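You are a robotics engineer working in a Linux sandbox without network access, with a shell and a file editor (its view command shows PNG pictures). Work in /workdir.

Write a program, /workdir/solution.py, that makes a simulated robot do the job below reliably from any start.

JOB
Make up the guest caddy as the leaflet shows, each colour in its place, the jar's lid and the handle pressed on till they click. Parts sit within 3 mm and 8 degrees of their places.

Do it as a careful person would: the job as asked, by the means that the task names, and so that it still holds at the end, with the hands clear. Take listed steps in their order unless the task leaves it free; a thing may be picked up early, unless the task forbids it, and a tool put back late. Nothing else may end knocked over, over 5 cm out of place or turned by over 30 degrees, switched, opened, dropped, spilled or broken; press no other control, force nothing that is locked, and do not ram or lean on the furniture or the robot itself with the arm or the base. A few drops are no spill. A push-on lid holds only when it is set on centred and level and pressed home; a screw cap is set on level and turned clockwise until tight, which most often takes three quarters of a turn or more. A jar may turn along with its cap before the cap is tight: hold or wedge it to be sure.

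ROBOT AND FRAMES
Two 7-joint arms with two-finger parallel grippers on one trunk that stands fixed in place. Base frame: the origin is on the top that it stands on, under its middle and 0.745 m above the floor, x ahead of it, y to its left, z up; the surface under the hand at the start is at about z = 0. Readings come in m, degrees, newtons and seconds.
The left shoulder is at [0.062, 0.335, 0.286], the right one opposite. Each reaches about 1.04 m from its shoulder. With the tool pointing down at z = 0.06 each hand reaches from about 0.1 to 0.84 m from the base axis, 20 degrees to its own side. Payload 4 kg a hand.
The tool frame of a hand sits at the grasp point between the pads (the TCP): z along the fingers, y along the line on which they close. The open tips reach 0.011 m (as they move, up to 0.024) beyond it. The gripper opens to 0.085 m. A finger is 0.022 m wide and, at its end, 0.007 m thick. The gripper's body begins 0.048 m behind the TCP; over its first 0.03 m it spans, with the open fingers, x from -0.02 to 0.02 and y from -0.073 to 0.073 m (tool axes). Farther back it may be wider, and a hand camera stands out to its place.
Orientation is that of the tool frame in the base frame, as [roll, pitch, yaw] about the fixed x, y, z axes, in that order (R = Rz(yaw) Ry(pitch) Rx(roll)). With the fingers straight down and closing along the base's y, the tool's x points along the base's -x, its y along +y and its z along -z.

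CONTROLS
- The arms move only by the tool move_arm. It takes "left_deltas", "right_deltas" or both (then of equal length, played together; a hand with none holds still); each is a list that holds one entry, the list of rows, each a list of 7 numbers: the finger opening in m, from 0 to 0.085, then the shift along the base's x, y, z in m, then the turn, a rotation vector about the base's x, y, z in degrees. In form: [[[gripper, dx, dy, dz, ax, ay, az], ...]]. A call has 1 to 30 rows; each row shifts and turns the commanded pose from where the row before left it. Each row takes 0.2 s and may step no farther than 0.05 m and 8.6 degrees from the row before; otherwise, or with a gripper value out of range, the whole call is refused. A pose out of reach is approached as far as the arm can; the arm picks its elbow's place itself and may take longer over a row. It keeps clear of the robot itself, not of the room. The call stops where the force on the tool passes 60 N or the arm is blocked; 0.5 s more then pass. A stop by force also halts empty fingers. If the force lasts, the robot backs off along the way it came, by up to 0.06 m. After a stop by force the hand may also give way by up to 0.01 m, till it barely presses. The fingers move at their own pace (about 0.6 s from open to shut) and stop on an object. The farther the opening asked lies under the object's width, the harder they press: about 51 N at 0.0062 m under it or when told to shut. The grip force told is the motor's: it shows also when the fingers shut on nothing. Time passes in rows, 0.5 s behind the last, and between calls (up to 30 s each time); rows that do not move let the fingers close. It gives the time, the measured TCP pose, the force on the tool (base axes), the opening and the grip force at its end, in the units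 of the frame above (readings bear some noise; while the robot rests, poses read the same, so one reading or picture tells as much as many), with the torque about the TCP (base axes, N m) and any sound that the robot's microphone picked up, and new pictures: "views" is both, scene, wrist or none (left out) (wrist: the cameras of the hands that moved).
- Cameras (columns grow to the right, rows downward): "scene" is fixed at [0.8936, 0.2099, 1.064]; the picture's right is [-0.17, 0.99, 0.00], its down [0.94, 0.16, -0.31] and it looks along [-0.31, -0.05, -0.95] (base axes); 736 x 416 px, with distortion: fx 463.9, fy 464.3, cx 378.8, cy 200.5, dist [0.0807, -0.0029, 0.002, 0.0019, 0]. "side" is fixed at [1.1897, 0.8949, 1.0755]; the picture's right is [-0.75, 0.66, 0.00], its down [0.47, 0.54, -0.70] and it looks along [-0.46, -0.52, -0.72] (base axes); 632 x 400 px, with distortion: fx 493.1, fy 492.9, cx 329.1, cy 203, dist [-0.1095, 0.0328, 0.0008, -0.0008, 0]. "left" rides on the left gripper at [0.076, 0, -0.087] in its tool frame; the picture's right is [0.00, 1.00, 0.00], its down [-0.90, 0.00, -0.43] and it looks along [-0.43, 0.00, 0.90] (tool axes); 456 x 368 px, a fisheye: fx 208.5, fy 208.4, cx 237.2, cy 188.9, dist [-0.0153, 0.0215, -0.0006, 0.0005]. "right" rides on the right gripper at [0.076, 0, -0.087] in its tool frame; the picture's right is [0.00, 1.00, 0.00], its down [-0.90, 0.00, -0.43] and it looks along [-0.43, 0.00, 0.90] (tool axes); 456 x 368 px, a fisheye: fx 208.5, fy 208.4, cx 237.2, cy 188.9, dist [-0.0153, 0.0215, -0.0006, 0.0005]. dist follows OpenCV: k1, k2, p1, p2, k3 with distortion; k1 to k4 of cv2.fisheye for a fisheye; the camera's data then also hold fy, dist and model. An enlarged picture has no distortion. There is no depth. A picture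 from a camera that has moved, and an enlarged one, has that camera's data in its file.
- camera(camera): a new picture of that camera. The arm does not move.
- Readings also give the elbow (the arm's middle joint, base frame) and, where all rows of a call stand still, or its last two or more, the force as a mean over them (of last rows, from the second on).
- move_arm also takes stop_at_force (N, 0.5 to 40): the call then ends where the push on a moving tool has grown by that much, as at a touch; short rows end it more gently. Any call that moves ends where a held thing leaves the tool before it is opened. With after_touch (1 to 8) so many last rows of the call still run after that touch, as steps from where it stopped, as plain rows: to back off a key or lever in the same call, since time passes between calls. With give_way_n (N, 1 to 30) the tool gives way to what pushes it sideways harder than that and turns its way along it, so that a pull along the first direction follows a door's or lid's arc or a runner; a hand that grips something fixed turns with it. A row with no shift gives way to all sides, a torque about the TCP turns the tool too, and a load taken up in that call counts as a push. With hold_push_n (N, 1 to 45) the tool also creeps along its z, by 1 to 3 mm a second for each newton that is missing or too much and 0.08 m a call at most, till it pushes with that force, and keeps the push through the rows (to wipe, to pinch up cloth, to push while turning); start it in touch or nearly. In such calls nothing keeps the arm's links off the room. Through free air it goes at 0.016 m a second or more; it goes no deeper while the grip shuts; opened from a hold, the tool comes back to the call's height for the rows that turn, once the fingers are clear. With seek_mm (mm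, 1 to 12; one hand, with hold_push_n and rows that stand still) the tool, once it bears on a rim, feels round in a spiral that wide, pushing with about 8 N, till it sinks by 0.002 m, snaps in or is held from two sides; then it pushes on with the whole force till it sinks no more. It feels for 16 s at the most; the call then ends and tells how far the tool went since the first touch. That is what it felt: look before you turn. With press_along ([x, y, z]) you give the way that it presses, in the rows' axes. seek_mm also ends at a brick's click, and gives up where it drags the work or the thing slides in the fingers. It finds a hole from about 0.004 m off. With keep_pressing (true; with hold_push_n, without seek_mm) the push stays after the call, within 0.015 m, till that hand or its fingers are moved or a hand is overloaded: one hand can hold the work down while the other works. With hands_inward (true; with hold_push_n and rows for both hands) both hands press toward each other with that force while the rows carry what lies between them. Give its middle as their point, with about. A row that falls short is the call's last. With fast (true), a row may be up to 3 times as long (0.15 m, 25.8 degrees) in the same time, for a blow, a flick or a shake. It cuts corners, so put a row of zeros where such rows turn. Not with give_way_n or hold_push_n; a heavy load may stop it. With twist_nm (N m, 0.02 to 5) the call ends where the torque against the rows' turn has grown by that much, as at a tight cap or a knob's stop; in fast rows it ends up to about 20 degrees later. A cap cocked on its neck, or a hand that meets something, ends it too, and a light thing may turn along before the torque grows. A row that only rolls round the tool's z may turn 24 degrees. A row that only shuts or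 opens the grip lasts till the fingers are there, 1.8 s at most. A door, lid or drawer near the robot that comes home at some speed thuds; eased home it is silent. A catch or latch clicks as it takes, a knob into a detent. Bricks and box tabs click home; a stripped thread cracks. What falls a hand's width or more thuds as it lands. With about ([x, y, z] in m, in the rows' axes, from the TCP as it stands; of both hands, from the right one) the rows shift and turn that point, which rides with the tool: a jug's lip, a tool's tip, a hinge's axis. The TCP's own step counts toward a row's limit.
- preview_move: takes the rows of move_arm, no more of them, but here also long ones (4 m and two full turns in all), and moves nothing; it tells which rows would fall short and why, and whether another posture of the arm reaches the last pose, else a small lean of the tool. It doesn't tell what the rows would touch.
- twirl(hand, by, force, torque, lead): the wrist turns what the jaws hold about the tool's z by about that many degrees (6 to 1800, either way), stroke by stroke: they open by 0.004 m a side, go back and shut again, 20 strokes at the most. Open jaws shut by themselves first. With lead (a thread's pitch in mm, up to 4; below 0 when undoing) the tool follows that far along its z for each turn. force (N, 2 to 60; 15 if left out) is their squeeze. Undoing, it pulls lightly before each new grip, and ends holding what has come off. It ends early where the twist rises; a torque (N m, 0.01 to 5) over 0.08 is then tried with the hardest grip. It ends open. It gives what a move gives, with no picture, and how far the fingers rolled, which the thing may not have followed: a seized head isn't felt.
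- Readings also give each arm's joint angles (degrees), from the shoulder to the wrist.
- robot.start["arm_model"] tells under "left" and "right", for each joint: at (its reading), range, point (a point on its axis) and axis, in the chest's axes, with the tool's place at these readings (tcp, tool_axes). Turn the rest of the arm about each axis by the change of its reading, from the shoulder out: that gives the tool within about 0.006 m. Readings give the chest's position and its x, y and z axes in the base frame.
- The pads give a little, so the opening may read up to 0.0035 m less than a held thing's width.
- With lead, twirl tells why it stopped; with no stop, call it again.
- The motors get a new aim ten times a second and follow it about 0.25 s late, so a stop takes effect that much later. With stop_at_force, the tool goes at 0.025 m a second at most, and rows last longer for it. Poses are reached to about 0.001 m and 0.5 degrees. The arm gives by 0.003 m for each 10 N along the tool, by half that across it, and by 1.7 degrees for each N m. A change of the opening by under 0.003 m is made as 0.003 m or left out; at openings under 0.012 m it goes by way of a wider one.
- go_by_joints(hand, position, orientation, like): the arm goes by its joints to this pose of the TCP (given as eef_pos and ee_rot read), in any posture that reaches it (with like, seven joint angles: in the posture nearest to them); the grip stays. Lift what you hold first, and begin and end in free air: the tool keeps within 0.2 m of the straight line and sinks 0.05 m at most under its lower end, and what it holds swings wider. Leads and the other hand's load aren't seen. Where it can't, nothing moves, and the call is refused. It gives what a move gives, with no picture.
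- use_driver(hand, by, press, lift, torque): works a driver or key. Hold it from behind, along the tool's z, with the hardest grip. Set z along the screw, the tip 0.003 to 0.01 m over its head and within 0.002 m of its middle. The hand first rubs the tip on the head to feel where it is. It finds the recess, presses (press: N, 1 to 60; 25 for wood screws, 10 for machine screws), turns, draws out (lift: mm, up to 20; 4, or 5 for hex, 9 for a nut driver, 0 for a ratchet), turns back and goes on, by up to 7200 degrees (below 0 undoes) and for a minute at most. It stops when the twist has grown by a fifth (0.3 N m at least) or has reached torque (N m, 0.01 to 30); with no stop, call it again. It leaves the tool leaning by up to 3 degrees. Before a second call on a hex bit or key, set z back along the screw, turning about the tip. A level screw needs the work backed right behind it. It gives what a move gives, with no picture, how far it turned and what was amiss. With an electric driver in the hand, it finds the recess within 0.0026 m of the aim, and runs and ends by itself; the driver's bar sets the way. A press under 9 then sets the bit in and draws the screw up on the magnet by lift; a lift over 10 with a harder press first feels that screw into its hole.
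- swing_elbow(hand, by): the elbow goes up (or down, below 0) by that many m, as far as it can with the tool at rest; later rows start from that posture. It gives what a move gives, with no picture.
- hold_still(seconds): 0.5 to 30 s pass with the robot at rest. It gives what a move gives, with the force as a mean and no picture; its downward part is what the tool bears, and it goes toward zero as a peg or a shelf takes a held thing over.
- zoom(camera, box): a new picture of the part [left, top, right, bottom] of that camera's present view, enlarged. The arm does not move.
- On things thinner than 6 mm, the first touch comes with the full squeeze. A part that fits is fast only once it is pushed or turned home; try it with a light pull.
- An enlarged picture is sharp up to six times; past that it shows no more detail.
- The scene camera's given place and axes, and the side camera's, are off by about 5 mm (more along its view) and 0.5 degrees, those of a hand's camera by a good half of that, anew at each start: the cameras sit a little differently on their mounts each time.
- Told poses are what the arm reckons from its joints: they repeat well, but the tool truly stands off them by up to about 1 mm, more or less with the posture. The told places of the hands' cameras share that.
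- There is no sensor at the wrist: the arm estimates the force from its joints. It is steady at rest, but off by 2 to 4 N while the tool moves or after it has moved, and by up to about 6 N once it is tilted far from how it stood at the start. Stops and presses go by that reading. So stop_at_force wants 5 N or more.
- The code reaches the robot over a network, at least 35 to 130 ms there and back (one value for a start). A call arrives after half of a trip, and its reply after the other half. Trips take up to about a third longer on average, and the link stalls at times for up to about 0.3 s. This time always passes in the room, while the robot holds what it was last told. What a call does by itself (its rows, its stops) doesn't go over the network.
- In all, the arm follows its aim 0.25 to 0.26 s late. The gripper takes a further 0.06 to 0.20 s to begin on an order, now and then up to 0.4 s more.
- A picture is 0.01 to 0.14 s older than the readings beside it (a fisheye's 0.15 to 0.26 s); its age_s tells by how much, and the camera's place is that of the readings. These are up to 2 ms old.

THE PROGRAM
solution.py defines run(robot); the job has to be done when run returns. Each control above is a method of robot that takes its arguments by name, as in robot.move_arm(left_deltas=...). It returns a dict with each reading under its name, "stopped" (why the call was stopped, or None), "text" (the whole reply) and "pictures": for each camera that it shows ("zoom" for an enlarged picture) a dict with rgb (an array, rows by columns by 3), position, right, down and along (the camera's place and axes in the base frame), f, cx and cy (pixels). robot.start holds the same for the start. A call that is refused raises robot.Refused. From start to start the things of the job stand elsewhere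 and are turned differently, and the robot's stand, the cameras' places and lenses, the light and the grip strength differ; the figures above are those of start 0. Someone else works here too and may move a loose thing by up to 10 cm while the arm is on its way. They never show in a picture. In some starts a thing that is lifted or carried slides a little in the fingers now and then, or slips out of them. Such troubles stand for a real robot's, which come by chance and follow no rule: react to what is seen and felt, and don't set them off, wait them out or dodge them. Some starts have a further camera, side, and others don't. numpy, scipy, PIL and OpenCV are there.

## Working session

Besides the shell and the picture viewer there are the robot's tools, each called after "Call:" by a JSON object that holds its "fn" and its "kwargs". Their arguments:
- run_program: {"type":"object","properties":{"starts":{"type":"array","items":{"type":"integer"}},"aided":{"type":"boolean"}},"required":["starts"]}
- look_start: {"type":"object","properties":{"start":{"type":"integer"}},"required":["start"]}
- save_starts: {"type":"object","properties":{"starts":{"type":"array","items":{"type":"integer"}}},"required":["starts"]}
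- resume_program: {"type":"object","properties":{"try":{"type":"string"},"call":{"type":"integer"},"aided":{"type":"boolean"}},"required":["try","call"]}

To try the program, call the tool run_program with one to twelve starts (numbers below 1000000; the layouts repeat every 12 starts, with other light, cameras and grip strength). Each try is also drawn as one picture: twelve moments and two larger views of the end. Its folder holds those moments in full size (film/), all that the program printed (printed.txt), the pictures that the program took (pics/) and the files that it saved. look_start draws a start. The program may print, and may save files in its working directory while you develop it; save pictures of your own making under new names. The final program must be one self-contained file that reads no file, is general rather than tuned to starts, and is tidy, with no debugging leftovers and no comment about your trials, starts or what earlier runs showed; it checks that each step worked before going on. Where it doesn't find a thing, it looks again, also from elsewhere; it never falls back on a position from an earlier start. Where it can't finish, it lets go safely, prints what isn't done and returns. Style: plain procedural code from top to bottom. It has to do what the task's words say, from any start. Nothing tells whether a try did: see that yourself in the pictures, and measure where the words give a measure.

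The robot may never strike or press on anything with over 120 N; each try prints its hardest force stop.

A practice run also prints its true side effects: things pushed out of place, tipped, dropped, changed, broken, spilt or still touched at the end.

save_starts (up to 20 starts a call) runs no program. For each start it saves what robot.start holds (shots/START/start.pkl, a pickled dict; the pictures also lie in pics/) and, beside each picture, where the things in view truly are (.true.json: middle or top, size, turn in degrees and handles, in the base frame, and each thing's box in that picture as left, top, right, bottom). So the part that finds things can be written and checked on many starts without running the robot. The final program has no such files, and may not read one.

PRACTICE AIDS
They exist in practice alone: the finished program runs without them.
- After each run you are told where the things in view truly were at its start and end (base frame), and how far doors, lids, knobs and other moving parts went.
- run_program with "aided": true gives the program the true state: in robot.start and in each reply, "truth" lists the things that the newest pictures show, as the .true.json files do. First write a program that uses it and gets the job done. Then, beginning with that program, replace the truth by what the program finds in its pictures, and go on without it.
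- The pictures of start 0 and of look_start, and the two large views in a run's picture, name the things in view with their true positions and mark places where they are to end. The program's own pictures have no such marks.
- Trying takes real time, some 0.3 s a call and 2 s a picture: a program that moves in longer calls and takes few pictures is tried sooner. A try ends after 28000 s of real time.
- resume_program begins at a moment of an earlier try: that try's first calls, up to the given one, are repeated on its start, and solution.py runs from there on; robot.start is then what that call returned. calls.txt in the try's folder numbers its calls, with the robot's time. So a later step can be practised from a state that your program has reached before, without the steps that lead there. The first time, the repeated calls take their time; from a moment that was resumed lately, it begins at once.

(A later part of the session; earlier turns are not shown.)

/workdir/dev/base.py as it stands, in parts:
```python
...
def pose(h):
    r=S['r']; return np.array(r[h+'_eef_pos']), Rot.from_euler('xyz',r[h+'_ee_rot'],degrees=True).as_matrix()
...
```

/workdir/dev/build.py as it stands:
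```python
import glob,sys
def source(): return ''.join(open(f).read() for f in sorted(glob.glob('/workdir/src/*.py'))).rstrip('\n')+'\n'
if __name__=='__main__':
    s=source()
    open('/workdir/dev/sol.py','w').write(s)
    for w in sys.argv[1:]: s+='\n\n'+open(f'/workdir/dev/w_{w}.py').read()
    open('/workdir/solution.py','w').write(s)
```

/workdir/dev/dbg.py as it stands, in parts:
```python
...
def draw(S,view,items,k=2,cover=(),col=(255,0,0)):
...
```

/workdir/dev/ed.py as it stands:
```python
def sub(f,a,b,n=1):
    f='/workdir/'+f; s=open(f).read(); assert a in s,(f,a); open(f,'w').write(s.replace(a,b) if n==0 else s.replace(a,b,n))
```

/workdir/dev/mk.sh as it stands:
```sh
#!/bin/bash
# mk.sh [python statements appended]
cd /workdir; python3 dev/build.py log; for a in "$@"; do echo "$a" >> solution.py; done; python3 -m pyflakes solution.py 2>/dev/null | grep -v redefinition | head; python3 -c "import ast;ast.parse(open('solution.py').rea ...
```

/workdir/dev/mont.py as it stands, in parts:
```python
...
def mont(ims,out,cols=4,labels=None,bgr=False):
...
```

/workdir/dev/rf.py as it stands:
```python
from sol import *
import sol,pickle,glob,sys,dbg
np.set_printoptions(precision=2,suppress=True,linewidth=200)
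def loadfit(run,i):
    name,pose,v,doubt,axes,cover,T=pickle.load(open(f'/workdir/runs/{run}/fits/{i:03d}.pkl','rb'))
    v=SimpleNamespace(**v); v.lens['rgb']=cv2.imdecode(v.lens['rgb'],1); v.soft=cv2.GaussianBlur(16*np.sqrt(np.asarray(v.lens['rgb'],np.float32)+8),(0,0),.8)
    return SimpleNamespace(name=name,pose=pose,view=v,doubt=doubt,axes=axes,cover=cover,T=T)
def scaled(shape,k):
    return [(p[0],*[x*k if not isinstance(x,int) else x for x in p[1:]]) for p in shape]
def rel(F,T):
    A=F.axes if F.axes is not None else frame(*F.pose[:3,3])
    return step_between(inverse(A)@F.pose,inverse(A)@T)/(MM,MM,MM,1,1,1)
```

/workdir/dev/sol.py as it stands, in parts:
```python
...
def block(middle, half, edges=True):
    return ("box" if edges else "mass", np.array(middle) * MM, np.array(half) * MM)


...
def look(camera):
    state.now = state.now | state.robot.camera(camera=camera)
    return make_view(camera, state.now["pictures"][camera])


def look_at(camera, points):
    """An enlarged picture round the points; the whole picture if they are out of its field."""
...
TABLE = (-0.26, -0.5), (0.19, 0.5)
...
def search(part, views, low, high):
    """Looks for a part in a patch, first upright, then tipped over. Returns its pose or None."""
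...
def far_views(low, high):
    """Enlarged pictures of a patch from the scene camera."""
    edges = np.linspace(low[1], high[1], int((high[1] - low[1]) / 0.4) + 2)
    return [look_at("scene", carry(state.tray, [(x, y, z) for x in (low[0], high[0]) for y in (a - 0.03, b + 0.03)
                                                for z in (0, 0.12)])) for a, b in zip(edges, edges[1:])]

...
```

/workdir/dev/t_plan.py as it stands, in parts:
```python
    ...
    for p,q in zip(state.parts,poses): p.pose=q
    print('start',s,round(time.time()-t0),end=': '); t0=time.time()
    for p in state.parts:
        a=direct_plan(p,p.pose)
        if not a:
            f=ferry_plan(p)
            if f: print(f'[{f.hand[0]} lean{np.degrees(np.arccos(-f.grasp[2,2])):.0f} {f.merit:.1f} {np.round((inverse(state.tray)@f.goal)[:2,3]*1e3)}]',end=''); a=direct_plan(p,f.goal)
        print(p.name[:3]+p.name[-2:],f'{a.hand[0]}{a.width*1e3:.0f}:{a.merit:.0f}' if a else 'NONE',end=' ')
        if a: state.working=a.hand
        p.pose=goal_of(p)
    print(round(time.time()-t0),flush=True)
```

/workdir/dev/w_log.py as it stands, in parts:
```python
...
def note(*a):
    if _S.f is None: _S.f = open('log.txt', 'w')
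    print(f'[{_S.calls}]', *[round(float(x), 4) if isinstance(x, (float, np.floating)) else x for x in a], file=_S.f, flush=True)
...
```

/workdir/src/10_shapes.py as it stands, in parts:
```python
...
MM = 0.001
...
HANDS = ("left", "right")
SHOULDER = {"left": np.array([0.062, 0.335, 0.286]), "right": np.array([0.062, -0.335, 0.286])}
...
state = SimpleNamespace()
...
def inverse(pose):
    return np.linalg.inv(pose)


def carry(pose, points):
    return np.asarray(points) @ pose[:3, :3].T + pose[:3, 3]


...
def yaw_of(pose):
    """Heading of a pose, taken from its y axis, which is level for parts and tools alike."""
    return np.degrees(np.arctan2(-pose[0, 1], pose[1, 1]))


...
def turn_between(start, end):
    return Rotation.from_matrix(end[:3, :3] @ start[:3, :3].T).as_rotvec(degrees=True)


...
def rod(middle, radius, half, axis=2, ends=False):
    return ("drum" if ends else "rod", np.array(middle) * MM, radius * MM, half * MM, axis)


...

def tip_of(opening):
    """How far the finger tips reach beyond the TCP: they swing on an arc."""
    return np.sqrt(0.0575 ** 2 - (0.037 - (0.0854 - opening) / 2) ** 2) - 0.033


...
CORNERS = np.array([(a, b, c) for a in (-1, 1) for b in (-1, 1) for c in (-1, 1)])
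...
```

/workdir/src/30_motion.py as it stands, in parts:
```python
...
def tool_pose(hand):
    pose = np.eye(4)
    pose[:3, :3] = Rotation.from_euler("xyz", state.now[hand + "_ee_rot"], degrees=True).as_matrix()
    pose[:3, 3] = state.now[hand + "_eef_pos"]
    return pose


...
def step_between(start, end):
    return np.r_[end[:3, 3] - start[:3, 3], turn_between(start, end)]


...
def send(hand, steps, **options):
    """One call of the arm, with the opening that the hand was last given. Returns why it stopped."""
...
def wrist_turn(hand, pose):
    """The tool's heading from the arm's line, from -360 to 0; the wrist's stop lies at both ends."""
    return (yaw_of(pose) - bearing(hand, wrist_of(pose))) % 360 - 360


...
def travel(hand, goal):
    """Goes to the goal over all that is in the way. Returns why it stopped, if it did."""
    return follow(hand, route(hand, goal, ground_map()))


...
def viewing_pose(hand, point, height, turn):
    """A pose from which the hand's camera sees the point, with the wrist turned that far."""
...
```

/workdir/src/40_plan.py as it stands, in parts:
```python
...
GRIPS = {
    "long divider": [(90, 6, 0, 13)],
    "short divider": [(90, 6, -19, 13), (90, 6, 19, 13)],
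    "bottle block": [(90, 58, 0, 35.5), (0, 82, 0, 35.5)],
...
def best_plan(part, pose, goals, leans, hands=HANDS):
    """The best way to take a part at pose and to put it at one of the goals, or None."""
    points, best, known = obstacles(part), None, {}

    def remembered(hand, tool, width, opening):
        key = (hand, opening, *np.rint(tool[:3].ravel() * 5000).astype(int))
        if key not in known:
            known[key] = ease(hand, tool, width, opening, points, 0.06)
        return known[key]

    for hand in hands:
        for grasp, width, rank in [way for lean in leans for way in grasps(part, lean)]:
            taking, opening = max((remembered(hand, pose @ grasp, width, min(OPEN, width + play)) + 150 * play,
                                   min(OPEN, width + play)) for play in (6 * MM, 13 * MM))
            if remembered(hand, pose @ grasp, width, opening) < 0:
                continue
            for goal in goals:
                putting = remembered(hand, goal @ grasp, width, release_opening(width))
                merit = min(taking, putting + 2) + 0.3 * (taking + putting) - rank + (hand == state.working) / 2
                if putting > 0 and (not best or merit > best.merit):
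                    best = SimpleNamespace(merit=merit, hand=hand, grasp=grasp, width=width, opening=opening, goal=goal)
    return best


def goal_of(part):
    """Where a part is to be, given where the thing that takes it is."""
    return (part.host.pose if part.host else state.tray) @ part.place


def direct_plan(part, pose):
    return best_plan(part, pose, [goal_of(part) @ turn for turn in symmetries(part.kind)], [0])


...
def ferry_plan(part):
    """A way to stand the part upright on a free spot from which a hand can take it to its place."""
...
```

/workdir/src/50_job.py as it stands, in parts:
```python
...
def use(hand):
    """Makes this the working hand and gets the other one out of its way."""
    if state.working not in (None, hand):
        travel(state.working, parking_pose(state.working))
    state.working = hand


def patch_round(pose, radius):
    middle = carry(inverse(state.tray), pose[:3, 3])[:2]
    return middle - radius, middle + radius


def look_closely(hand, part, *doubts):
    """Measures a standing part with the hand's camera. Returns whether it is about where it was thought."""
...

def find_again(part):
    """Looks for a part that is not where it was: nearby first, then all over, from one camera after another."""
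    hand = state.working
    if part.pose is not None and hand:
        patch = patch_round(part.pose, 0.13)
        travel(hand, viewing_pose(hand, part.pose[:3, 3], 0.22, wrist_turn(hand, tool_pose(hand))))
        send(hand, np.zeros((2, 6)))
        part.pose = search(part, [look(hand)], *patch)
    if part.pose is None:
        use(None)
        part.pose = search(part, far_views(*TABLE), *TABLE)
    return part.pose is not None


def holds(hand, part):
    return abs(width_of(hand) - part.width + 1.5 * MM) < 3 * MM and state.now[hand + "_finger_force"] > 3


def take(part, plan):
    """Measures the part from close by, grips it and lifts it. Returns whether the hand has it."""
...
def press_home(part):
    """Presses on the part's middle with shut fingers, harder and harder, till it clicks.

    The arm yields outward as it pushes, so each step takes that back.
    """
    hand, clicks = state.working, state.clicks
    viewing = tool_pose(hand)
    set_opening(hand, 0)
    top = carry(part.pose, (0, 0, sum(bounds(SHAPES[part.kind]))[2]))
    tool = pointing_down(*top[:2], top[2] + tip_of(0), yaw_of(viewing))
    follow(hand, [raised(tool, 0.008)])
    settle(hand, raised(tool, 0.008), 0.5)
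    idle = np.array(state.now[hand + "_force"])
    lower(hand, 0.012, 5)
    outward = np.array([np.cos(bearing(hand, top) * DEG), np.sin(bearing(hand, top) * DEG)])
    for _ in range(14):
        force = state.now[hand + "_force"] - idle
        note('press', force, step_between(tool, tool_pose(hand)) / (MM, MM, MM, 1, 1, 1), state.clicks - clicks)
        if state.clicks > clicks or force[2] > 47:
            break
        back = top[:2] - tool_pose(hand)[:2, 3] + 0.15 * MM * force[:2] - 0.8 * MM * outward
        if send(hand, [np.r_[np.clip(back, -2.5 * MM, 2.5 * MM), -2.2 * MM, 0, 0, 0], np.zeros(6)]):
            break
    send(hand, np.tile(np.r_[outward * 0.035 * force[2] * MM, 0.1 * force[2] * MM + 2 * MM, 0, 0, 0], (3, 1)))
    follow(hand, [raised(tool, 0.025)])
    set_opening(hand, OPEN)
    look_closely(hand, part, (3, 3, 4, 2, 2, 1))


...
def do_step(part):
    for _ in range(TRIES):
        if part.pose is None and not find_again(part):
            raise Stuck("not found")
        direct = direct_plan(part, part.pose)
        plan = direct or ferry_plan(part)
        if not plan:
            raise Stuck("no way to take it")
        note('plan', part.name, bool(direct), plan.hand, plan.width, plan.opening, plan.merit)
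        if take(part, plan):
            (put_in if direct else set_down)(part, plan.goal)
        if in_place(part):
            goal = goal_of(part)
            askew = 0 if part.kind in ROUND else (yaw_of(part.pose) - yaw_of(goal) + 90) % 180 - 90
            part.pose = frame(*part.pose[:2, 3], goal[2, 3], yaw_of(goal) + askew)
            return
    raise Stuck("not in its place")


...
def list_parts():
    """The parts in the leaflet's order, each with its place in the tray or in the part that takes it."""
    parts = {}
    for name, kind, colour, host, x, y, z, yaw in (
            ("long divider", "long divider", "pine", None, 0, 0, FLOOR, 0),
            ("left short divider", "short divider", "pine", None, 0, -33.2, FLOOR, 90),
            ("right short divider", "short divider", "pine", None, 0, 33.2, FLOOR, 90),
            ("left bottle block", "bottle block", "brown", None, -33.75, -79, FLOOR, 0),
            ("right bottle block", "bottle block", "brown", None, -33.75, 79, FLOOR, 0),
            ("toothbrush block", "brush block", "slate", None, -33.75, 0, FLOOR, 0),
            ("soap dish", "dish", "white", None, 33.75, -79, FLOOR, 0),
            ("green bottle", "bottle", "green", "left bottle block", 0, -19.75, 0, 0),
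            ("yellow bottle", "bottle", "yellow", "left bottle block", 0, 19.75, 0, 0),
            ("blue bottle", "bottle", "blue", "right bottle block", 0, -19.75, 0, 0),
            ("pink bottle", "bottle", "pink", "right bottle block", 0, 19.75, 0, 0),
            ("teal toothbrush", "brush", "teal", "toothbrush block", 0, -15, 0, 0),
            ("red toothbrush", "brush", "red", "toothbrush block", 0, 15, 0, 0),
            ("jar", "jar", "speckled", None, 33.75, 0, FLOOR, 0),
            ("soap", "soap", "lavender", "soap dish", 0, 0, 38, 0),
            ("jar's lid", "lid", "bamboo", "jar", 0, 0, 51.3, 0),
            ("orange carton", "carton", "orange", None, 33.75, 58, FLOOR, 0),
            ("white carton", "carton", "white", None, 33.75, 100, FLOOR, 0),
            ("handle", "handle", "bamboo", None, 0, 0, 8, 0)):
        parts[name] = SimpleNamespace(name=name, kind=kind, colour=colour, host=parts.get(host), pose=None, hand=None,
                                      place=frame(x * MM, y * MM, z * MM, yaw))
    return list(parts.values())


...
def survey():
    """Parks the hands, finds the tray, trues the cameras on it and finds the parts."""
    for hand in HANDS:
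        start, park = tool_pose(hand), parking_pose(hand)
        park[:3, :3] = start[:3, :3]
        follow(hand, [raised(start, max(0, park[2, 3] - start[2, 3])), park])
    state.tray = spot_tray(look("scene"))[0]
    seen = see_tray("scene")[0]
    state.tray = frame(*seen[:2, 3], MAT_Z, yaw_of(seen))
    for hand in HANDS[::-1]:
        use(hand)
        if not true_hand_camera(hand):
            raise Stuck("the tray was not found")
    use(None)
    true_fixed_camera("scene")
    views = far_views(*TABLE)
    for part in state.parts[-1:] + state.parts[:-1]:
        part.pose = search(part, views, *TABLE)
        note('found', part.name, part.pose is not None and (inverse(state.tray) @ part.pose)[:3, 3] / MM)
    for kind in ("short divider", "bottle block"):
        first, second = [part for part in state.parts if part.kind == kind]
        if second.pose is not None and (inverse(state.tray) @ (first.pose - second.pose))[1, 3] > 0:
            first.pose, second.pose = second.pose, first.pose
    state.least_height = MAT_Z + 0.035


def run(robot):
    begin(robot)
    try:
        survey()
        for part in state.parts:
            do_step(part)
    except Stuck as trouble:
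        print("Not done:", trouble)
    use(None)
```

View /workdir/dev/a.png

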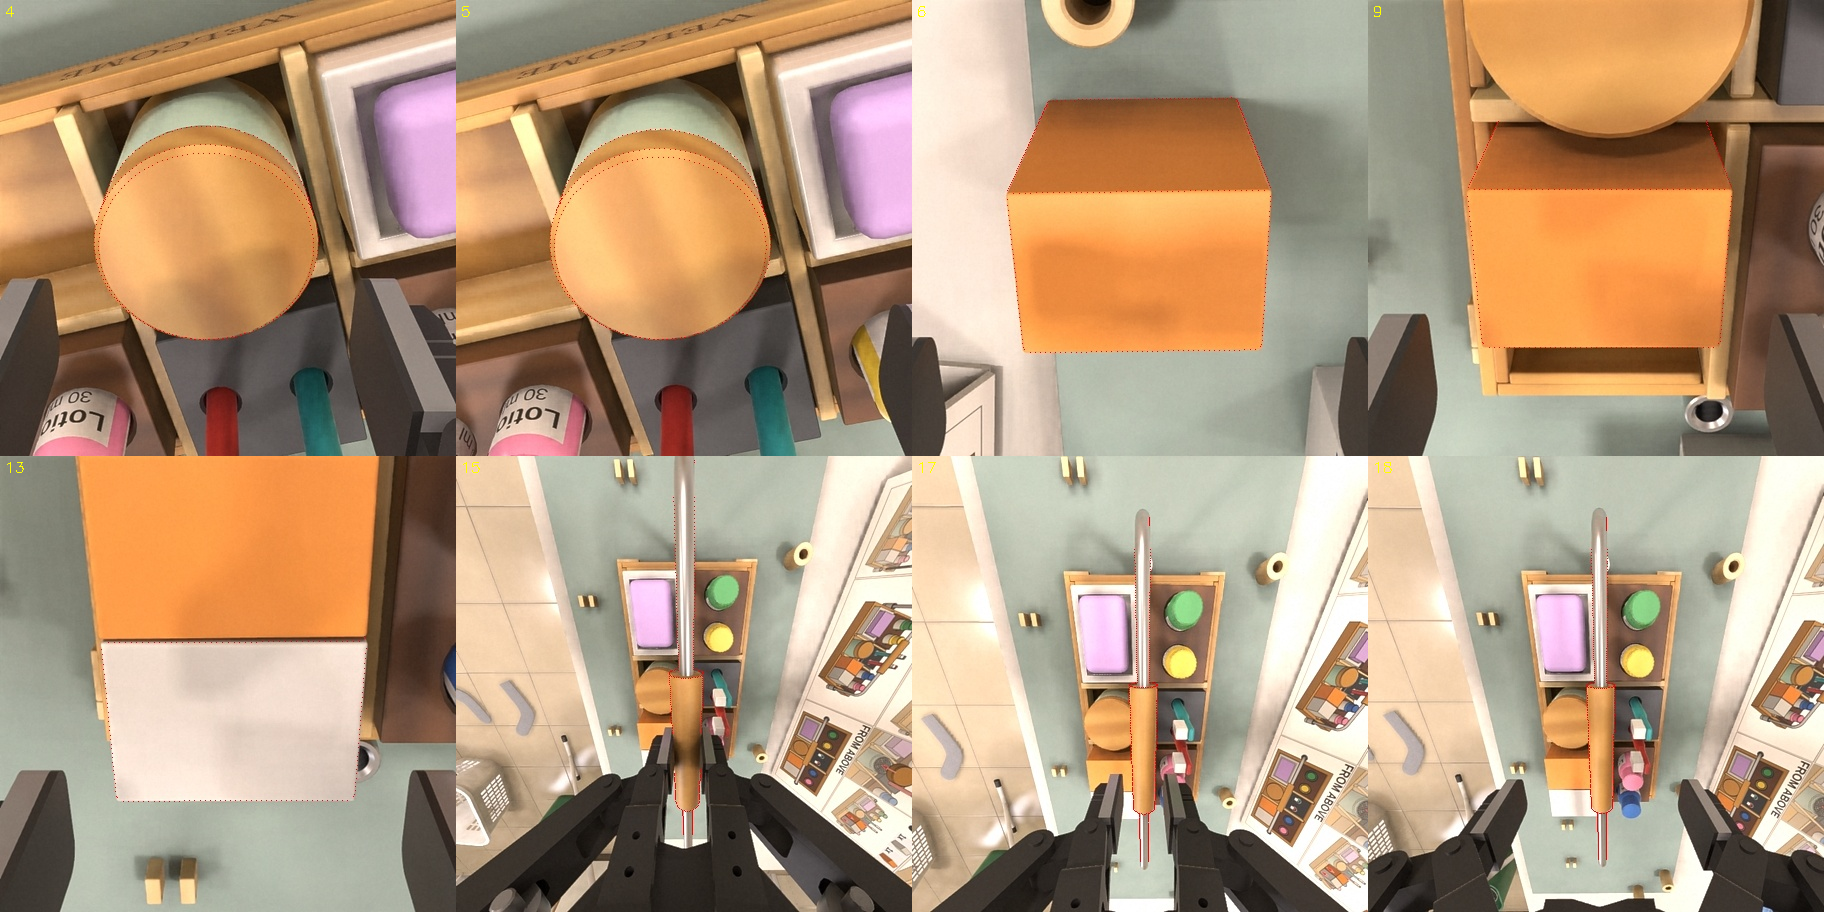

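```bash
cd /workdir
ls runs/002_start0 runs/002_start0/pics runs/004_start10/pics | head -80; ls dev/*.png; ls shots | head -30
```

```text
runs/002_start0:
calls.txt
film
film.png
pics
printed.txt
solution.py

runs/002_start0/pics:
000_left.json
000_left.png
000_right.json
000_right.png
000_scene.json
000_scene.png
000_side.json
000_side.png
002_zoom.json
002_zoom.png
003_zoom.json
003_zoom.png
004_zoom.json
004_zoom.png
005_zoom.json
005_zoom.png
006_zoom.json
006_zoom.png
007_zoom.json
007_zoom.png
008_zoom.json
008_zoom.png
009_zoom.json
009_zoom.png

runs/004_start10/pics:
000_left.json
000_left.png
000_right.json
000_right.png
000_scene.json
000_scene.png
000_side.json
000_side.png
008_left.json
008_left.png
009_zoom.json
009_zoom.png
010_zoom.json
010_zoom.png
011_zoom.json
011_zoom.png
012_zoom.json
012_zoom.png
013_zoom.json
013_zoom.png
028_left.json
028_left.png
030_left.json
030_left.png
033_left.json
033_left.png
035_left.json
035_left.png
037_left.json
037_left.png
039_left.json
039_left.png
042_left.json
042_left.png
dev/a.png
dev/a0.png
dev/a1.png
dev/a11.png
dev/a2.png
dev/a3.png
dev/a4.png
dev/a5.png
dev/a6.png
dev/a7.png
dev/a8.png
dev/a9.png
dev/b.png
dev/c.png
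dev/d.png
dev/e.png
dev/f.png
0
1
10
11
12
13
14
15
16
17
18
19
2
20
21
22
23
24
25
26
27
28
29
3
30
33
4
5
6
7
```

```bash
cd /workdir/dev && cat mont.py; python3 - <<'E'
import cv2,glob
from mont import mont
fs=sorted(glob.glob('/workdir/runs/002_start0/pics/00[2-9]_zoom.png'))
ims=[cv2.imread(f) for f in fs]; print([i.shape for i in ims])
mont([cv2.resize(i,None,fx=420/i.shape[1],fy=420/i.shape[1],interpolation=cv2.INTER_AREA) for i in ims],'b.png',4,[f[-12:-9] for f in fs],bgr=True)
E
```

```text
import cv2, numpy as np
def mont(ims,out,cols=4,labels=None,bgr=False):
    h=max(i.shape[0] for i in ims); w=max(i.shape[1] for i in ims)
    rows=(len(ims)+cols-1)//cols
    M=np.zeros((rows*h,cols*w,3),np.uint8)
    for k,i in enumerate(ims):
        i=np.ascontiguousarray(i if bgr else i[:,:,::-1]).copy()
        cv2.putText(i,str(labels[k] if labels else k),(4,16),0,0.5,(0,255,255),1)
        M[k//cols*h:k//cols*h+i.shape[0],k%cols*w:k%cols*w+i.shape[1]]=i
    cv2.imwrite(out,M)
[(416, 736, 3), (416, 736, 3), (416, 736, 3), (416, 736, 3), (416, 736, 3), (416, 736, 3), (416, 736, 3), (416, 736, 3)]
```

View /workdir/dev/b.png

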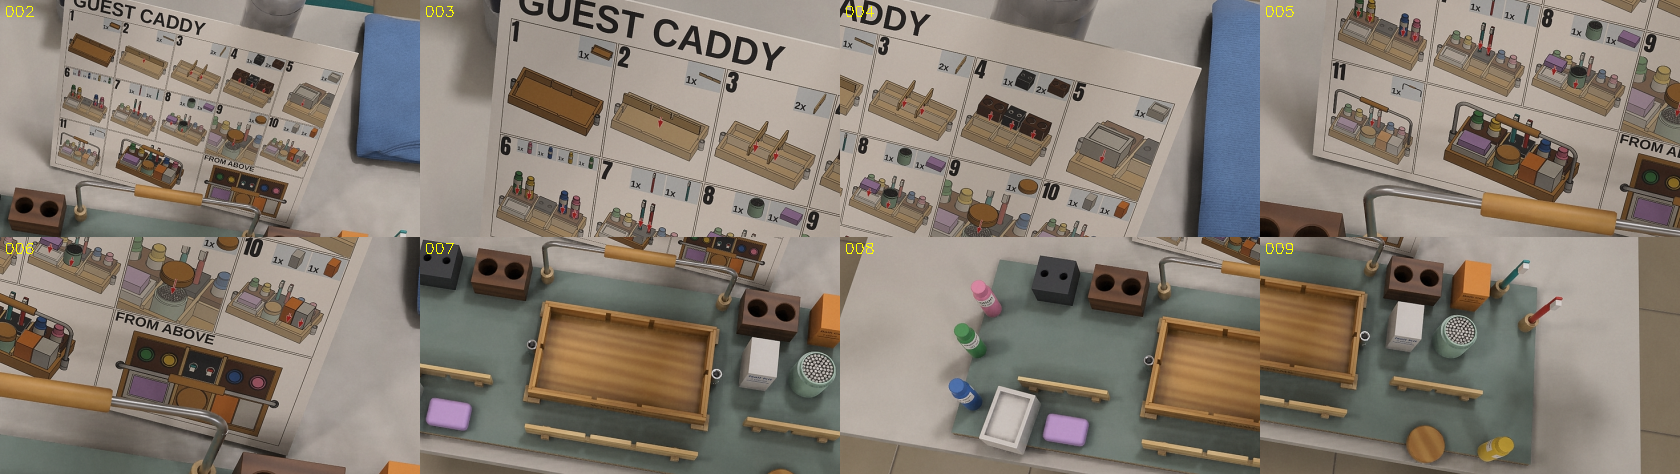

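```bash
cd /workdir/dev && python3 - <<'E'
import cv2,glob
from mont import mont
a=cv2.imread('/workdir/runs/002_start0/pics/005_zoom.png')[180:370,300:580]
b=cv2.imread('/workdir/runs/002_start0/pics/006_zoom.png')[150:380,180:560]
ims=[cv2.resize(a,None,fx=2.4,fy=2.4,interpolation=cv2.INTER_CUBIC),cv2.resize(b,None,fx=1.8,fy=1.8,interpolation=cv2.INTER_CUBIC)]
mont(ims,'b.png',2,bgr=True)
E
python3 - <<'E'
import sys; sys.path.insert(0,'/workdir/dev')
import cv2,glob
from mont import mont
fs=sorted(glob.glob('/workdir/runs/010_start0/pics/*zoom.png'))
print(fs[:12])
ims=[cv2.imread(f) for f in fs[1:9]]
mont(ims,'/workdir/dev/c.png',4,bgr=True)
E
```

```text
['/workdir/runs/010_start0/pics/005_zoom.png', '/workdir/runs/010_start0/pics/010_zoom.png', '/workdir/runs/010_start0/pics/014_zoom.png', '/workdir/runs/010_start0/pics/018_zoom.png', '/workdir/runs/010_start0/pics/022_zoom.png', '/workdir/runs/010_start0/pics/029_zoom.png', '/workdir/runs/010_start0/pics/033_zoom.png', '/workdir/runs/010_start0/pics/037_zoom.png', '/workdir/runs/010_start0/pics/041_zoom.png', '/workdir/runs/010_start0/pics/046_zoom.png', '/workdir/runs/010_start0/pics/047_zoom.png', '/workdir/runs/010_start0/pics/048_zoom.png']
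```

View /workdir/dev/b.png

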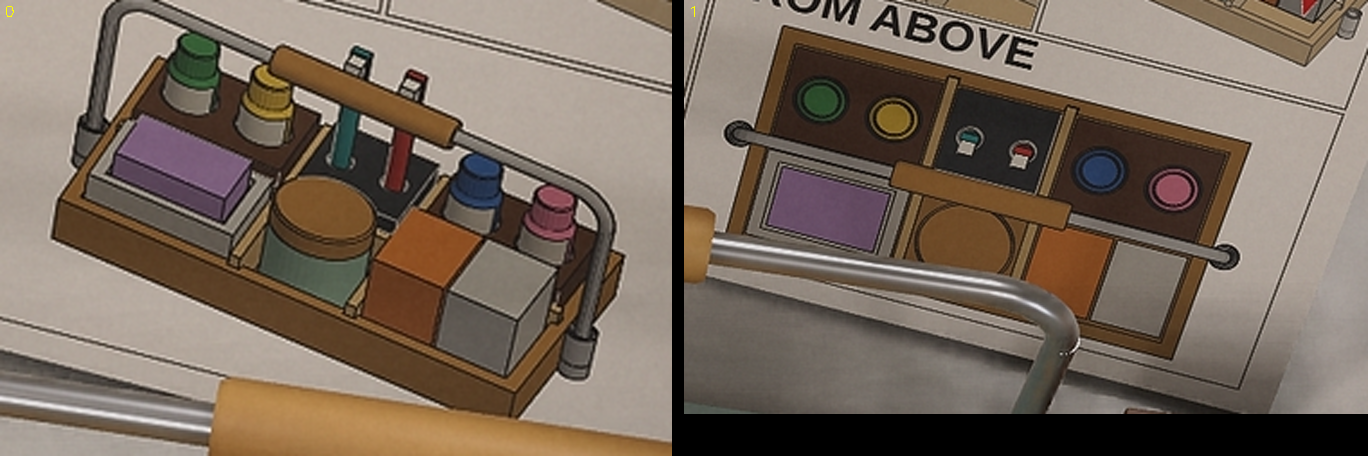

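View /workdir/dev/c.png

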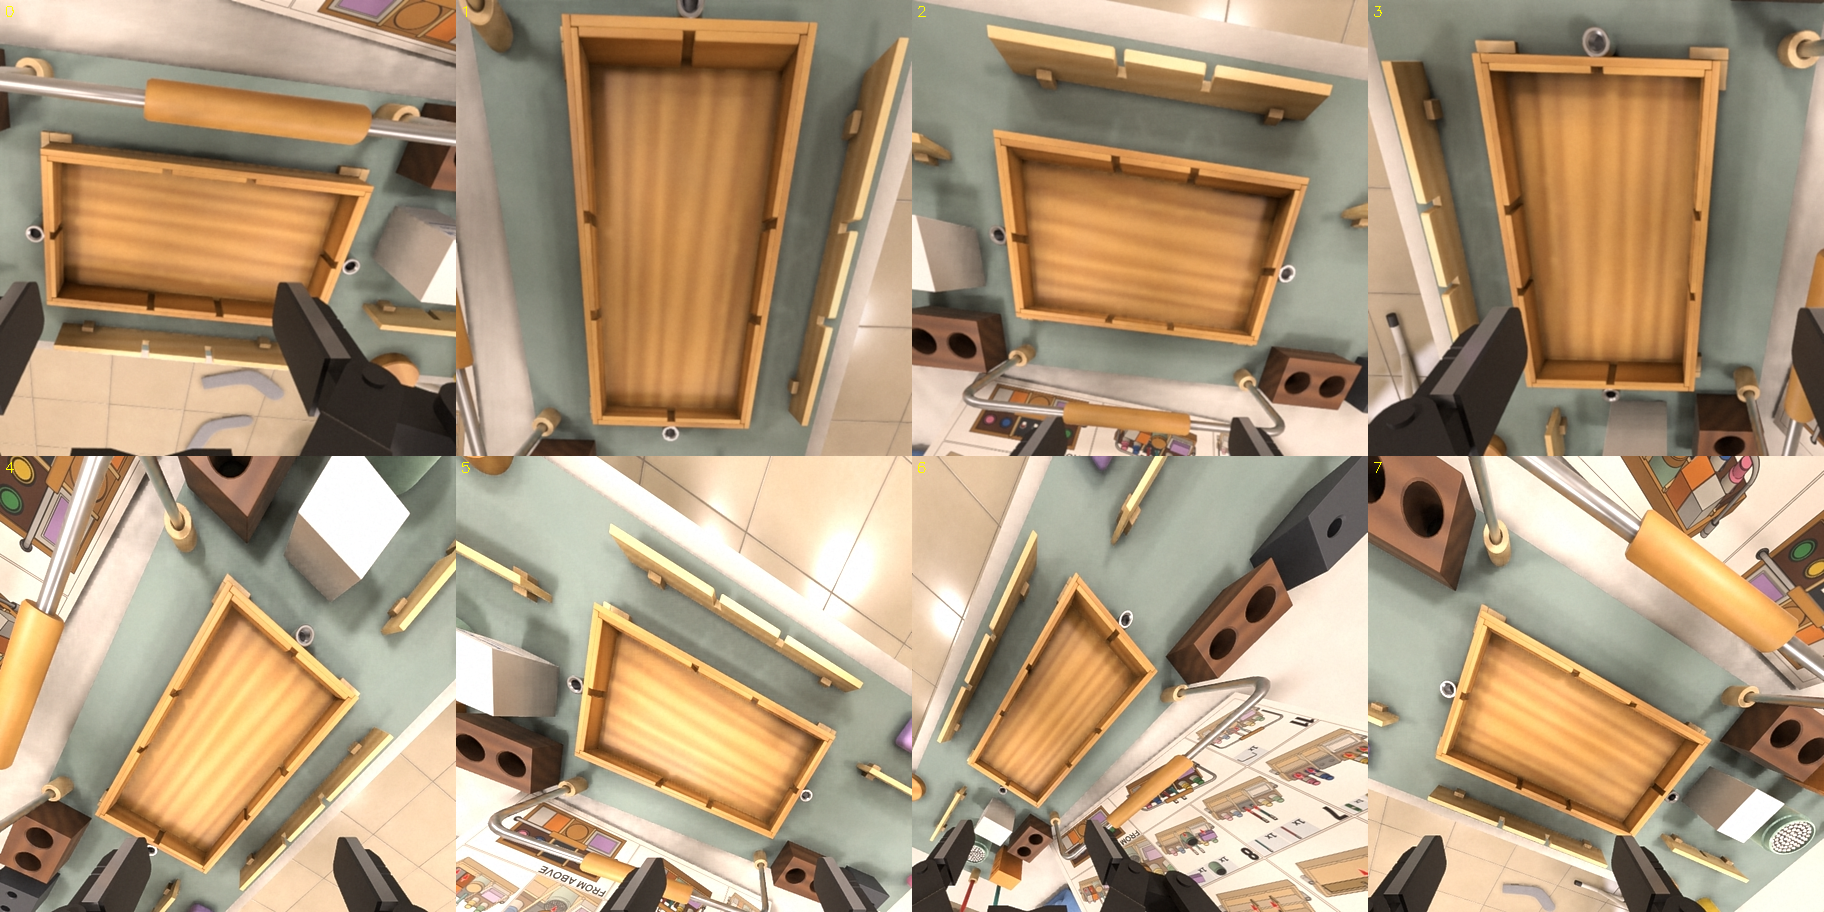

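```bash
cd /workdir/dev && python3 build.py; cat > t1.py <<'E'
from rf import *
from mont import mont
ims=[]
def st(y,h=10): return [block((a*7.2,b*y,h/2),(3.2,6,h/2)) for a in (-1,1) for b in (-1,1)]
for i,y in ((27,80),(31,42),(35,42)):
  F=loadfit('010_start0',i); ims.append(dbg.draw(sol,F.view,[(st(y),F.T)],1))
F=loadfit('010_start0',16); ims.append(dbg.draw(sol,F.view,[([block((a*77.5,b*120,6),(3.5,12,6)) for a in (-1,1) for b in (-1,1)]+[block((a*63,b*135,6),(12,3.5,6)) for a in (-1,1) for b in (-1,1)],F.T)],1))
mont(ims,'b.png',4)
E
python3 t1.py
```

```text
(no output)
```

View /workdir/dev/b.png

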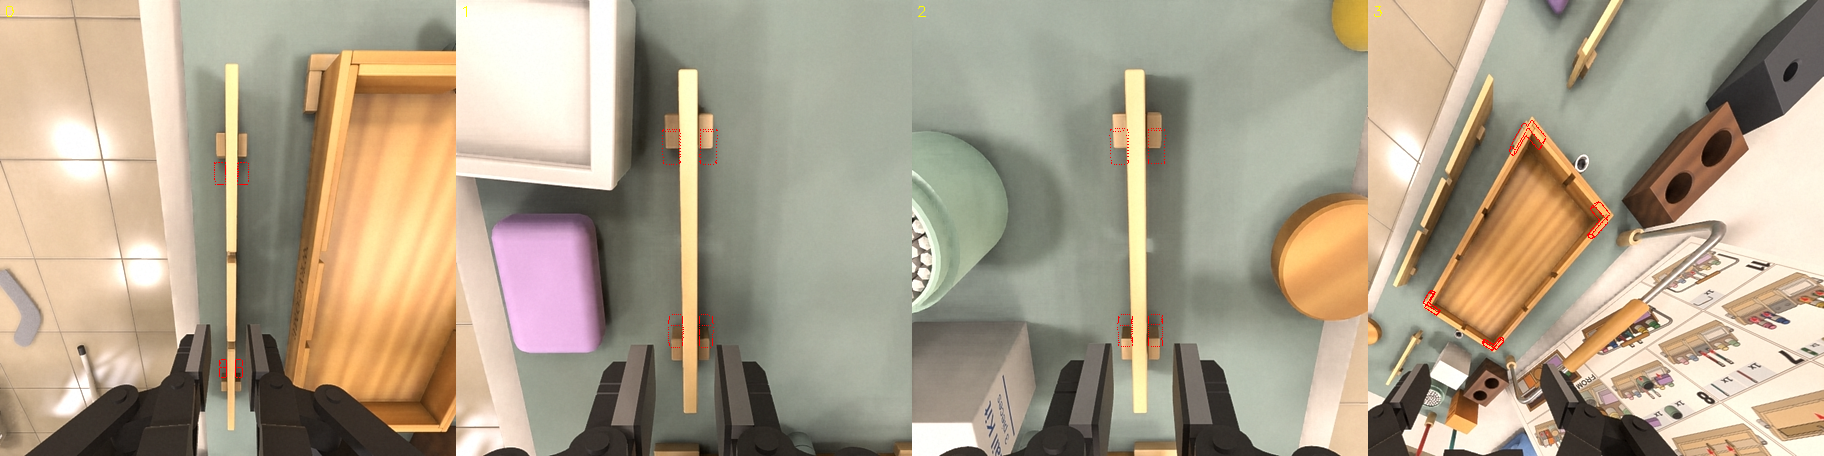

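```bash
cd /workdir/dev && python3 - <<'E'
from ed import sub
sub('src/10_shapes.py','''

def tip_of(''','''
# What holds a part where it first stands, and stays there.
STANDS = {
    "tray": [block((a * 70, b * 126, 6), (12, 14, 6)) for a in (-1, 1) for b in (-1, 1)],
    "long divider": [block((0, s * 92, 6), (9.5, 7, 6)) for s in (-1, 1)],
    "short divider": [block((0, s * 47, 6), (9.5, 7, 6)) for s in (-1, 1)],
    "brush": [rod((0, 0, 15), 11, 15)],
    "handle": [rod((0, s * 138.5, 13), 10, 13) for s in (-1, 1)],
}


def tip_of(''')
sub('src/40_plan.py','"short divider": [(90, 6, -19, 13), (90, 6, 19, 13)],','"short divider": [(90, 6, s * y, 13) for y in (19, 28) for s in (-1, 1)] + [(90, 6, s * 45, 20) for s in (-1, 1)],')
sub('src/40_plan.py','"long divider": [(90, 6, 0, 13)],','"long divider": [(90, 6, y, 13) for y in (0, -15, 15, -52, 52)],')
sub('src/40_plan.py','''                merit = min(taking, putting + 2) + 0.3 * (taking + putting) - rank + (hand == state.working) / 2
''','''                merit = min(taking, putting + 2) + 0.3 * (taking + putting) - rank + (hand == state.working) / 2
                merit -= np.linalg.norm(turn_between(pose, goal)) / 150
''')
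sub('src/40_plan.py','''    return (part.host.pose if part.host else state.tray) @ part.place
''','''    if not part.host:
        return state.tray @ part.place
    return (part.host.pose if part.host.done else goal_of(part.host)) @ part.place
''')
s=open('/workdir/src/40_plan.py').read()
s+='''

def clearing_plan(part):
    """A neighbour that stands in the way of taking the part, and a way to stand it elsewhere."""
    loose = [other for other in state.parts if other is not part and other.pose is not None and not other.done]
    for other in sorted(loose, key=lambda other: np.linalg.norm(other.pose[:3, 3] - part.pose[:3, 3]))[:4]:
        pose, other.pose = other.pose, None
        helps = direct_plan(part, part.pose) or ferry_plan(part)
        other.pose = pose
        plan = helps and ferry_plan(other)
        if plan:
            return plan
    return None
'''
open('/workdir/src/40_plan.py','w').write(s)
sub('src/40_plan.py','SimpleNamespace(merit=merit, hand=hand, grasp=grasp, width=width, opening=opening, goal=goal)','SimpleNamespace(merit=merit, part=part, hand=hand, grasp=grasp, width=width,\n                                           opening=opening, goal=goal)')
sub('src/50_job.py','''        plan = direct or ferry_plan(part)
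''','''        plan = direct or ferry_plan(part) or clearing_plan(part)
''')
sub('src/50_job.py','''        note('plan', part.name, bool(direct), plan.hand, plan.width, plan.opening, plan.merit)
        if take(part, plan):
            (put_in if direct else set_down)(part, plan.goal)''','''        note('plan', plan.part.name, bool(direct), plan.hand, plan.width, plan.opening, plan.merit)
        if take(plan.part, plan):
            (put_in if direct else set_down)(plan.part, plan.goal)''')
sub('src/50_job.py','''yaw_of(goal) + askew)
''','''yaw_of(goal) + askew)
            part.done = True
''')
sub('src/50_job.py','pose=None, hand=None,\n                                      place','pose=None, hand=None,\n                                      done=False, place')
sub('src/50_job.py','''    if part.pose is None:
        use(None)
        part.pose = search(part, far_views(*TABLE), *TABLE)
    return part.pose is not None
''','''    if part.pose is None:
        use(None)
        part.pose = search(part, far_views(*TABLE), *TABLE)
    for y in (0.33, 0.11, -0.11, -0.33):
        if part.pose is None:
            point = carry(state.tray, (0, y, 0))
            use(min(HANDS, key=lambda hand: np.linalg.norm(point - SHOULDER[hand])))
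            look_from_above(part, point, 0.2)
    note('find_again', part.name, part.pose is not None and step_between(np.eye(4), inverse(state.tray) @ part.pose) / (MM, MM, MM, 1, 1, 1))
    return part.pose is not None
''')
sub('src/50_job.py','''def find_again(part):
    """Looks for a part that is not where it was: nearby first, then all over, from one camera after another."""
    hand = state.working
    if part.pose is not None and hand:
        patch = patch_round(part.pose, 0.13)
        travel(hand, viewing_pose(hand, part.pose[:3, 3], 0.22, wrist_turn(hand, tool_pose(hand))))
        send(hand, np.zeros((2, 6)))
        part.pose = search(part, [look(hand)], *patch)
''','''def look_from_above(part, point, radius):
    """Searches for the part round a point, with the working hand's camera."""
    hand, middle = state.working, carry(inverse(state.tray), point)[:2]
    travel(hand, viewing_pose(hand, point, 0.12 + 0.8 * radius, wrist_turn(hand, tool_pose(hand))))
    send(hand, np.zeros((2, 6)))
    view = look_at(hand, carry(state.tray, np.r_[middle, 0.03] + CORNERS * (radius, radius, 0.03)))
    part.pose = search(part, [view], middle - radius, middle + radius)


def find_again(part):
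    """Looks for a part that is not where it was: nearby first, then all over, from one camera after another."""
    if part.pose is not None and state.working:
        look_from_above(part, part.pose[:3, 3], 0.13)
''')
sub('src/50_job.py','''def patch_round(pose, radius):
    middle = carry(inverse(state.tray), pose[:3, 3])[:2]
    return middle - radius, middle + radius


''','')
sub('src/50_job.py','''    for kind in ("short divider", "bottle block"):''','''    for part in state.parts:
        if part.pose is None:
            find_again(part)
    state.stands = [(STANDS["tray"], state.tray)]
    state.stands += [(STANDS[part.kind], part.pose) for part in state.parts if part.kind in STANDS and part.pose is not None]
    for kind in ("short divider", "bottle block"):''')
sub('src/50_job.py',"if second.pose is not None and (inv","if first.pose is not None and second.pose is not None and (inv")
sub('src/50_job.py','if state.clicks > clicks or force[2] > 47:','if force[2] > 45:')
sub('src/50_job.py','for _ in range(14):','for _ in range(20):')
sub('src/50_job.py','''state.now[hand + "_finger_force"] > 3''','''state.now[hand + "_finger_force"] > 1.5''')
sub('dev/t_plan.py',"            if f: print(","            if not f: c=clearing_plan(p); print('CLEAR',c and c.part.name,end=' '); c and setattr(c.part,'pose',c.goal); f=None; a=direct_plan(p,p.pose); f=None if a else ferry_plan(p)\n            if f: print(")
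sub('dev/t_plan.py',"p.pose=goal_of(p)","p.pose=goal_of(p); p.done=True")
sub('dev/t_plan.py',"    print('start',s","    state.stands=[(STANDS['tray'],state.tray)]+[(STANDS[p.kind],p.pose) for p in state.parts if p.kind in STANDS and p.pose is not None]\n    print('start',s")
sub('dev/t_plan.py',"        a=direct_plan(p,p.pose)\n        if not a","        if p.pose is None: print('MISSING',p.name); continue\n        a=direct_plan(p,p.pose)\n        if not a")
E
python3 build.py; (python3 t_plan.py 0 2 4 6 8 > o1.txt 2>&1 &  python3 t_plan.py 1 3 5 7 9 11 > o2.txt 2>&1; wait); cat o1.txt o2.txt
```

```text
start 0 0: loner l6:15 lefer l6:13 riger l6:15 lefck l58:16 rigck l58:16 toock l58:16 [r lean0 14.0 [ -40. -240.]]soash l82:16 grele r27:15 yelle l27:14 [r lean0 15.2 [ -40. -200.]]blule l27:16 pinle l27:15 teash l9:16 redsh l9:16 jarar l56:14 [r lean0 14.2 [ -40. -220.]]soaap l40:16 jarid l55:15 oraon l55:16 whion l55:16 hanle l18:15 4
start 2 0: loner r6:15 lefer r6:14 riger l6:14 lefck l58:16 rigck l58:11 toock l58:16 soash l82:16 grele l27:15 [l lean15 15.3 [ -40. -200.]]yelle l27:16 blule l27:16 pinle l27:16 teash l9:16 redsh l9:15 jarar l56:14 soaap r40:15 jarid l55:14 [l lean15 12.8 [ -40. -220.]]oraon l55:16 whion l55:16 hanle l18:15 4
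start 4 0: loner l6:15 lefer l6:14 CLEAR white carton riger l6:12 lefck l58:16 rigck l58:16 toock l58:15 soash l82:16 [l lean15 15.5 [ -40. -200.]]grele l27:16 yelle l27:16 [r lean0 15.3 [ -40. -200.]]blule l27:16 pinle l27:15 teash l9:16 redsh l9:16 jarar l56:14 [r lean0 14.2 [ -40. -220.]]soaap l40:16 jarid l55:15 oraon l55:16 whion l55:16 hanle l18:15 7
start 6 0: loner r6:15 lefer r6:14 riger l6:13 lefck l58:16 rigck l58:16 [l lean0 14.8 [-20. 220.]]toock l58:16 [l lean0 14.7 [ -80. -220.]]soash l82:16 grele l27:16 yelle l27:15 blule l27:15 pinle l27:16 MISSING teal toothbrush
redsh l9:15 jarar l56:14 soaap r40:15 [l lean15 12.3 [ -40. -220.]]jarid r55:16 oraon l55:15 whion l55:14 hanle l18:15 4
start 8 50: loner l6:15 lefer l6:13 riger l6:14 lefck l58:16 rigck l58:16 toock l58:16 soash l82:16 grele r27:14 yelle l27:15 blule l27:16 [r lean0 14.8 [ -40. -200.]]pinle l27:16 teash l9:15 redsh l9:16 jarar l56:14 [r lean0 14.5 [ -40. -220.]]soaap l40:16 jarid l55:16 oraon l55:16 whion l55:15 hanle l18:15 4
start 1 0: loner l6:15 lefer l6:13 riger l6:15 lefck l58:15 rigck l58:16 [r lean0 14.7 [ -60. -220.]]toock l58:16 [r lean0 14.9 [ -60. -240.]]soash l82:16 grele r27:15 yelle l27:15 blule l27:16 pinle l27:15 teash l9:16 redsh l9:16 jarar l56:14 [r lean0 13.8 [ -40. -220.]]soaap l40:16 jarid l55:15 oraon l55:16 whion l55:16 hanle l18:15 3
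start 3 0: loner l6:15 lefer l6:14 riger l6:12 lefck l58:16 rigck l58:16 toock l58:16 soash l82:15 grele r27:15 yelle l27:15 blule l27:15 [r lean0 15.3 [ -40. -200.]]pinle l27:16 teash l9:16 redsh l9:16 jarar l56:14 [r lean0 14.4 [ -40. -220.]]soaap l40:16 jarid l55:15 oraon l55:16 whion l55:15 hanle l18:15 4
start 5 0: loner r6:15 lefer r6:15 riger l6:14 lefck l58:16 rigck l58:16 toock l58:16 soash l82:16 grele l27:15 yelle l22:14 blule l27:16 [l lean15 15.4 [ -40. -200.]]pinle l27:16 teash l9:16 redsh l9:15 jarar l56:14 soaap r40:15 [l lean15 12.4 [ -40. -220.]]jarid r55:16 oraon l55:15 whion l55:16 hanle l18:15 6
start 7 50: loner l6:15 lefer l6:14 riger l6:15 lefck l58:16 CLEAR orange carton rigck l58:16 [r lean0 14.5 [-100. -200.]]toock l58:16 soash l82:16 grele r27:15 yelle l27:15 blule l27:15 pinle l27:15 teash l9:16 redsh l9:16 jarar l56:14 [r lean0 14.5 [ -40. -220.]]soaap l40:16 jarid l55:16 oraon l55:16 whion l55:15 hanle l18:15 4
  off blue bottle 45.08898225148247
start 9 39: loner l6:15 lefer l6:14 riger l6:12 lefck l58:16 rigck l58:16 toock l58:15 soash l82:16 grele r27:15 yelle l27:15 [l lean45 14.7 [ -40. -200.]]blule l27:16 [r lean0 15.3 [ -40. -200.]]pinle l27:16 teash l9:16 redsh l9:16 jarar l56:14 [r lean0 14.4 [ -40. -220.]]soaap l40:16 jarid l55:15 oraon l55:15 whion l55:15 hanle l18:15 6
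start 11 34: loner l6:15 lefer r6:13 riger l6:15 lefck l58:16 rigck l58:16 toock l58:15 soash l82:15 grele r27:15 yelle l27:15 blule l27:15 pinle l27:15 teash l9:16 redsh l9:16 jarar l56:14 [r lean0 14.1 [ -40. -220.]]soaap l40:16 jarid l55:15 oraon l55:16 whion l55:16 hanle l18:15 3
```

```bash
cd /workdir && cat > dev/sm.py <<'E'
import sys,re,glob,numpy as np
def nums(l): return np.array([float(x) for x in re.findall(r'-?\d+\.?\d*(?:e-?\d+)?',l[l.rfind('['):])])
for pat in sys.argv[1:]:
  for d in sorted(glob.glob('/workdir/runs/'+pat+'*'),key=lambda s:(s.split('_start')[0],int(s.split('start')[-1]))):
    try: L=open(d+'/log.txt').read().split('\n')
    except Exception: continue
    out=[];step='';places=[];press=None;last=0;npl=0
    for l in L:
        l=re.sub(r'\s+',' ',l); t=l.split(' ',1)[-1]; show=False
        if t.startswith('STEP'): step=t[5:].split(' t ')[0]; npl=0
        elif t.startswith('plan'): npl+=1; show=npl>2 or (npl==2 and lastdirect); lastdirect='True' in t
        elif t.startswith('fit'):
            w=t.split(); s=float(t[:t.find('[')].split()[-1]); v=nums(t)
            if w[2] in('true_hand_camera','see_tray'): show=s<.65
            elif w[2]=='take': show=s<.72 or np.abs(v[:3]).max()>4.5 or np.abs(v[3:5]).max()>2
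            else: show=s<.7 or np.abs(v[:3]).max()>2 or np.abs(v[3:]).max()>2
        elif t.startswith('PLACE'):
            v=nums(t); show='False' in t or np.abs(v[:2]).max()>2; places.append(v[:3])
        elif t.startswith('put'): show=not(-2.2<float(t.split('short ')[-1].split()[0])<2.6)
        elif t.startswith('press'): last=nums(t[:t.find(']')+1])[2]
        elif t.startswith('!'):
            show='touch' not in t and 'snap' not in t
            if 'snap' in t: out.append(f'   snap {step} after {last} N')
        elif t.startswith('found'): show='False' in t
        elif t.startswith(('grip','before')): pass
        elif t.strip(): show=True
        if show: out.append(f'   <{step}> '+l[:190])
    P=np.array(places) if places else np.zeros((1,3))
    print(d.split('/')[-1],'placed',len(places),'mean',P.mean(0).round(1),'max',np.abs(P).max(0).round(1),open(d+'/printed.txt').read().strip()[:200]); print('\n'.join(out[:int(__import__('os').environ.get('N',30))]))
E
dev/mk.sh; python3 dev/sm.py 014
```

```text
014_start0 placed 4 mean [ 0.2  0.1 -0. ] max [0.9 1.2 0.9] 
   snap jar's lid after 10.4 N
   snap handle after 23.2 N
   <handle> [602] END real 407
```

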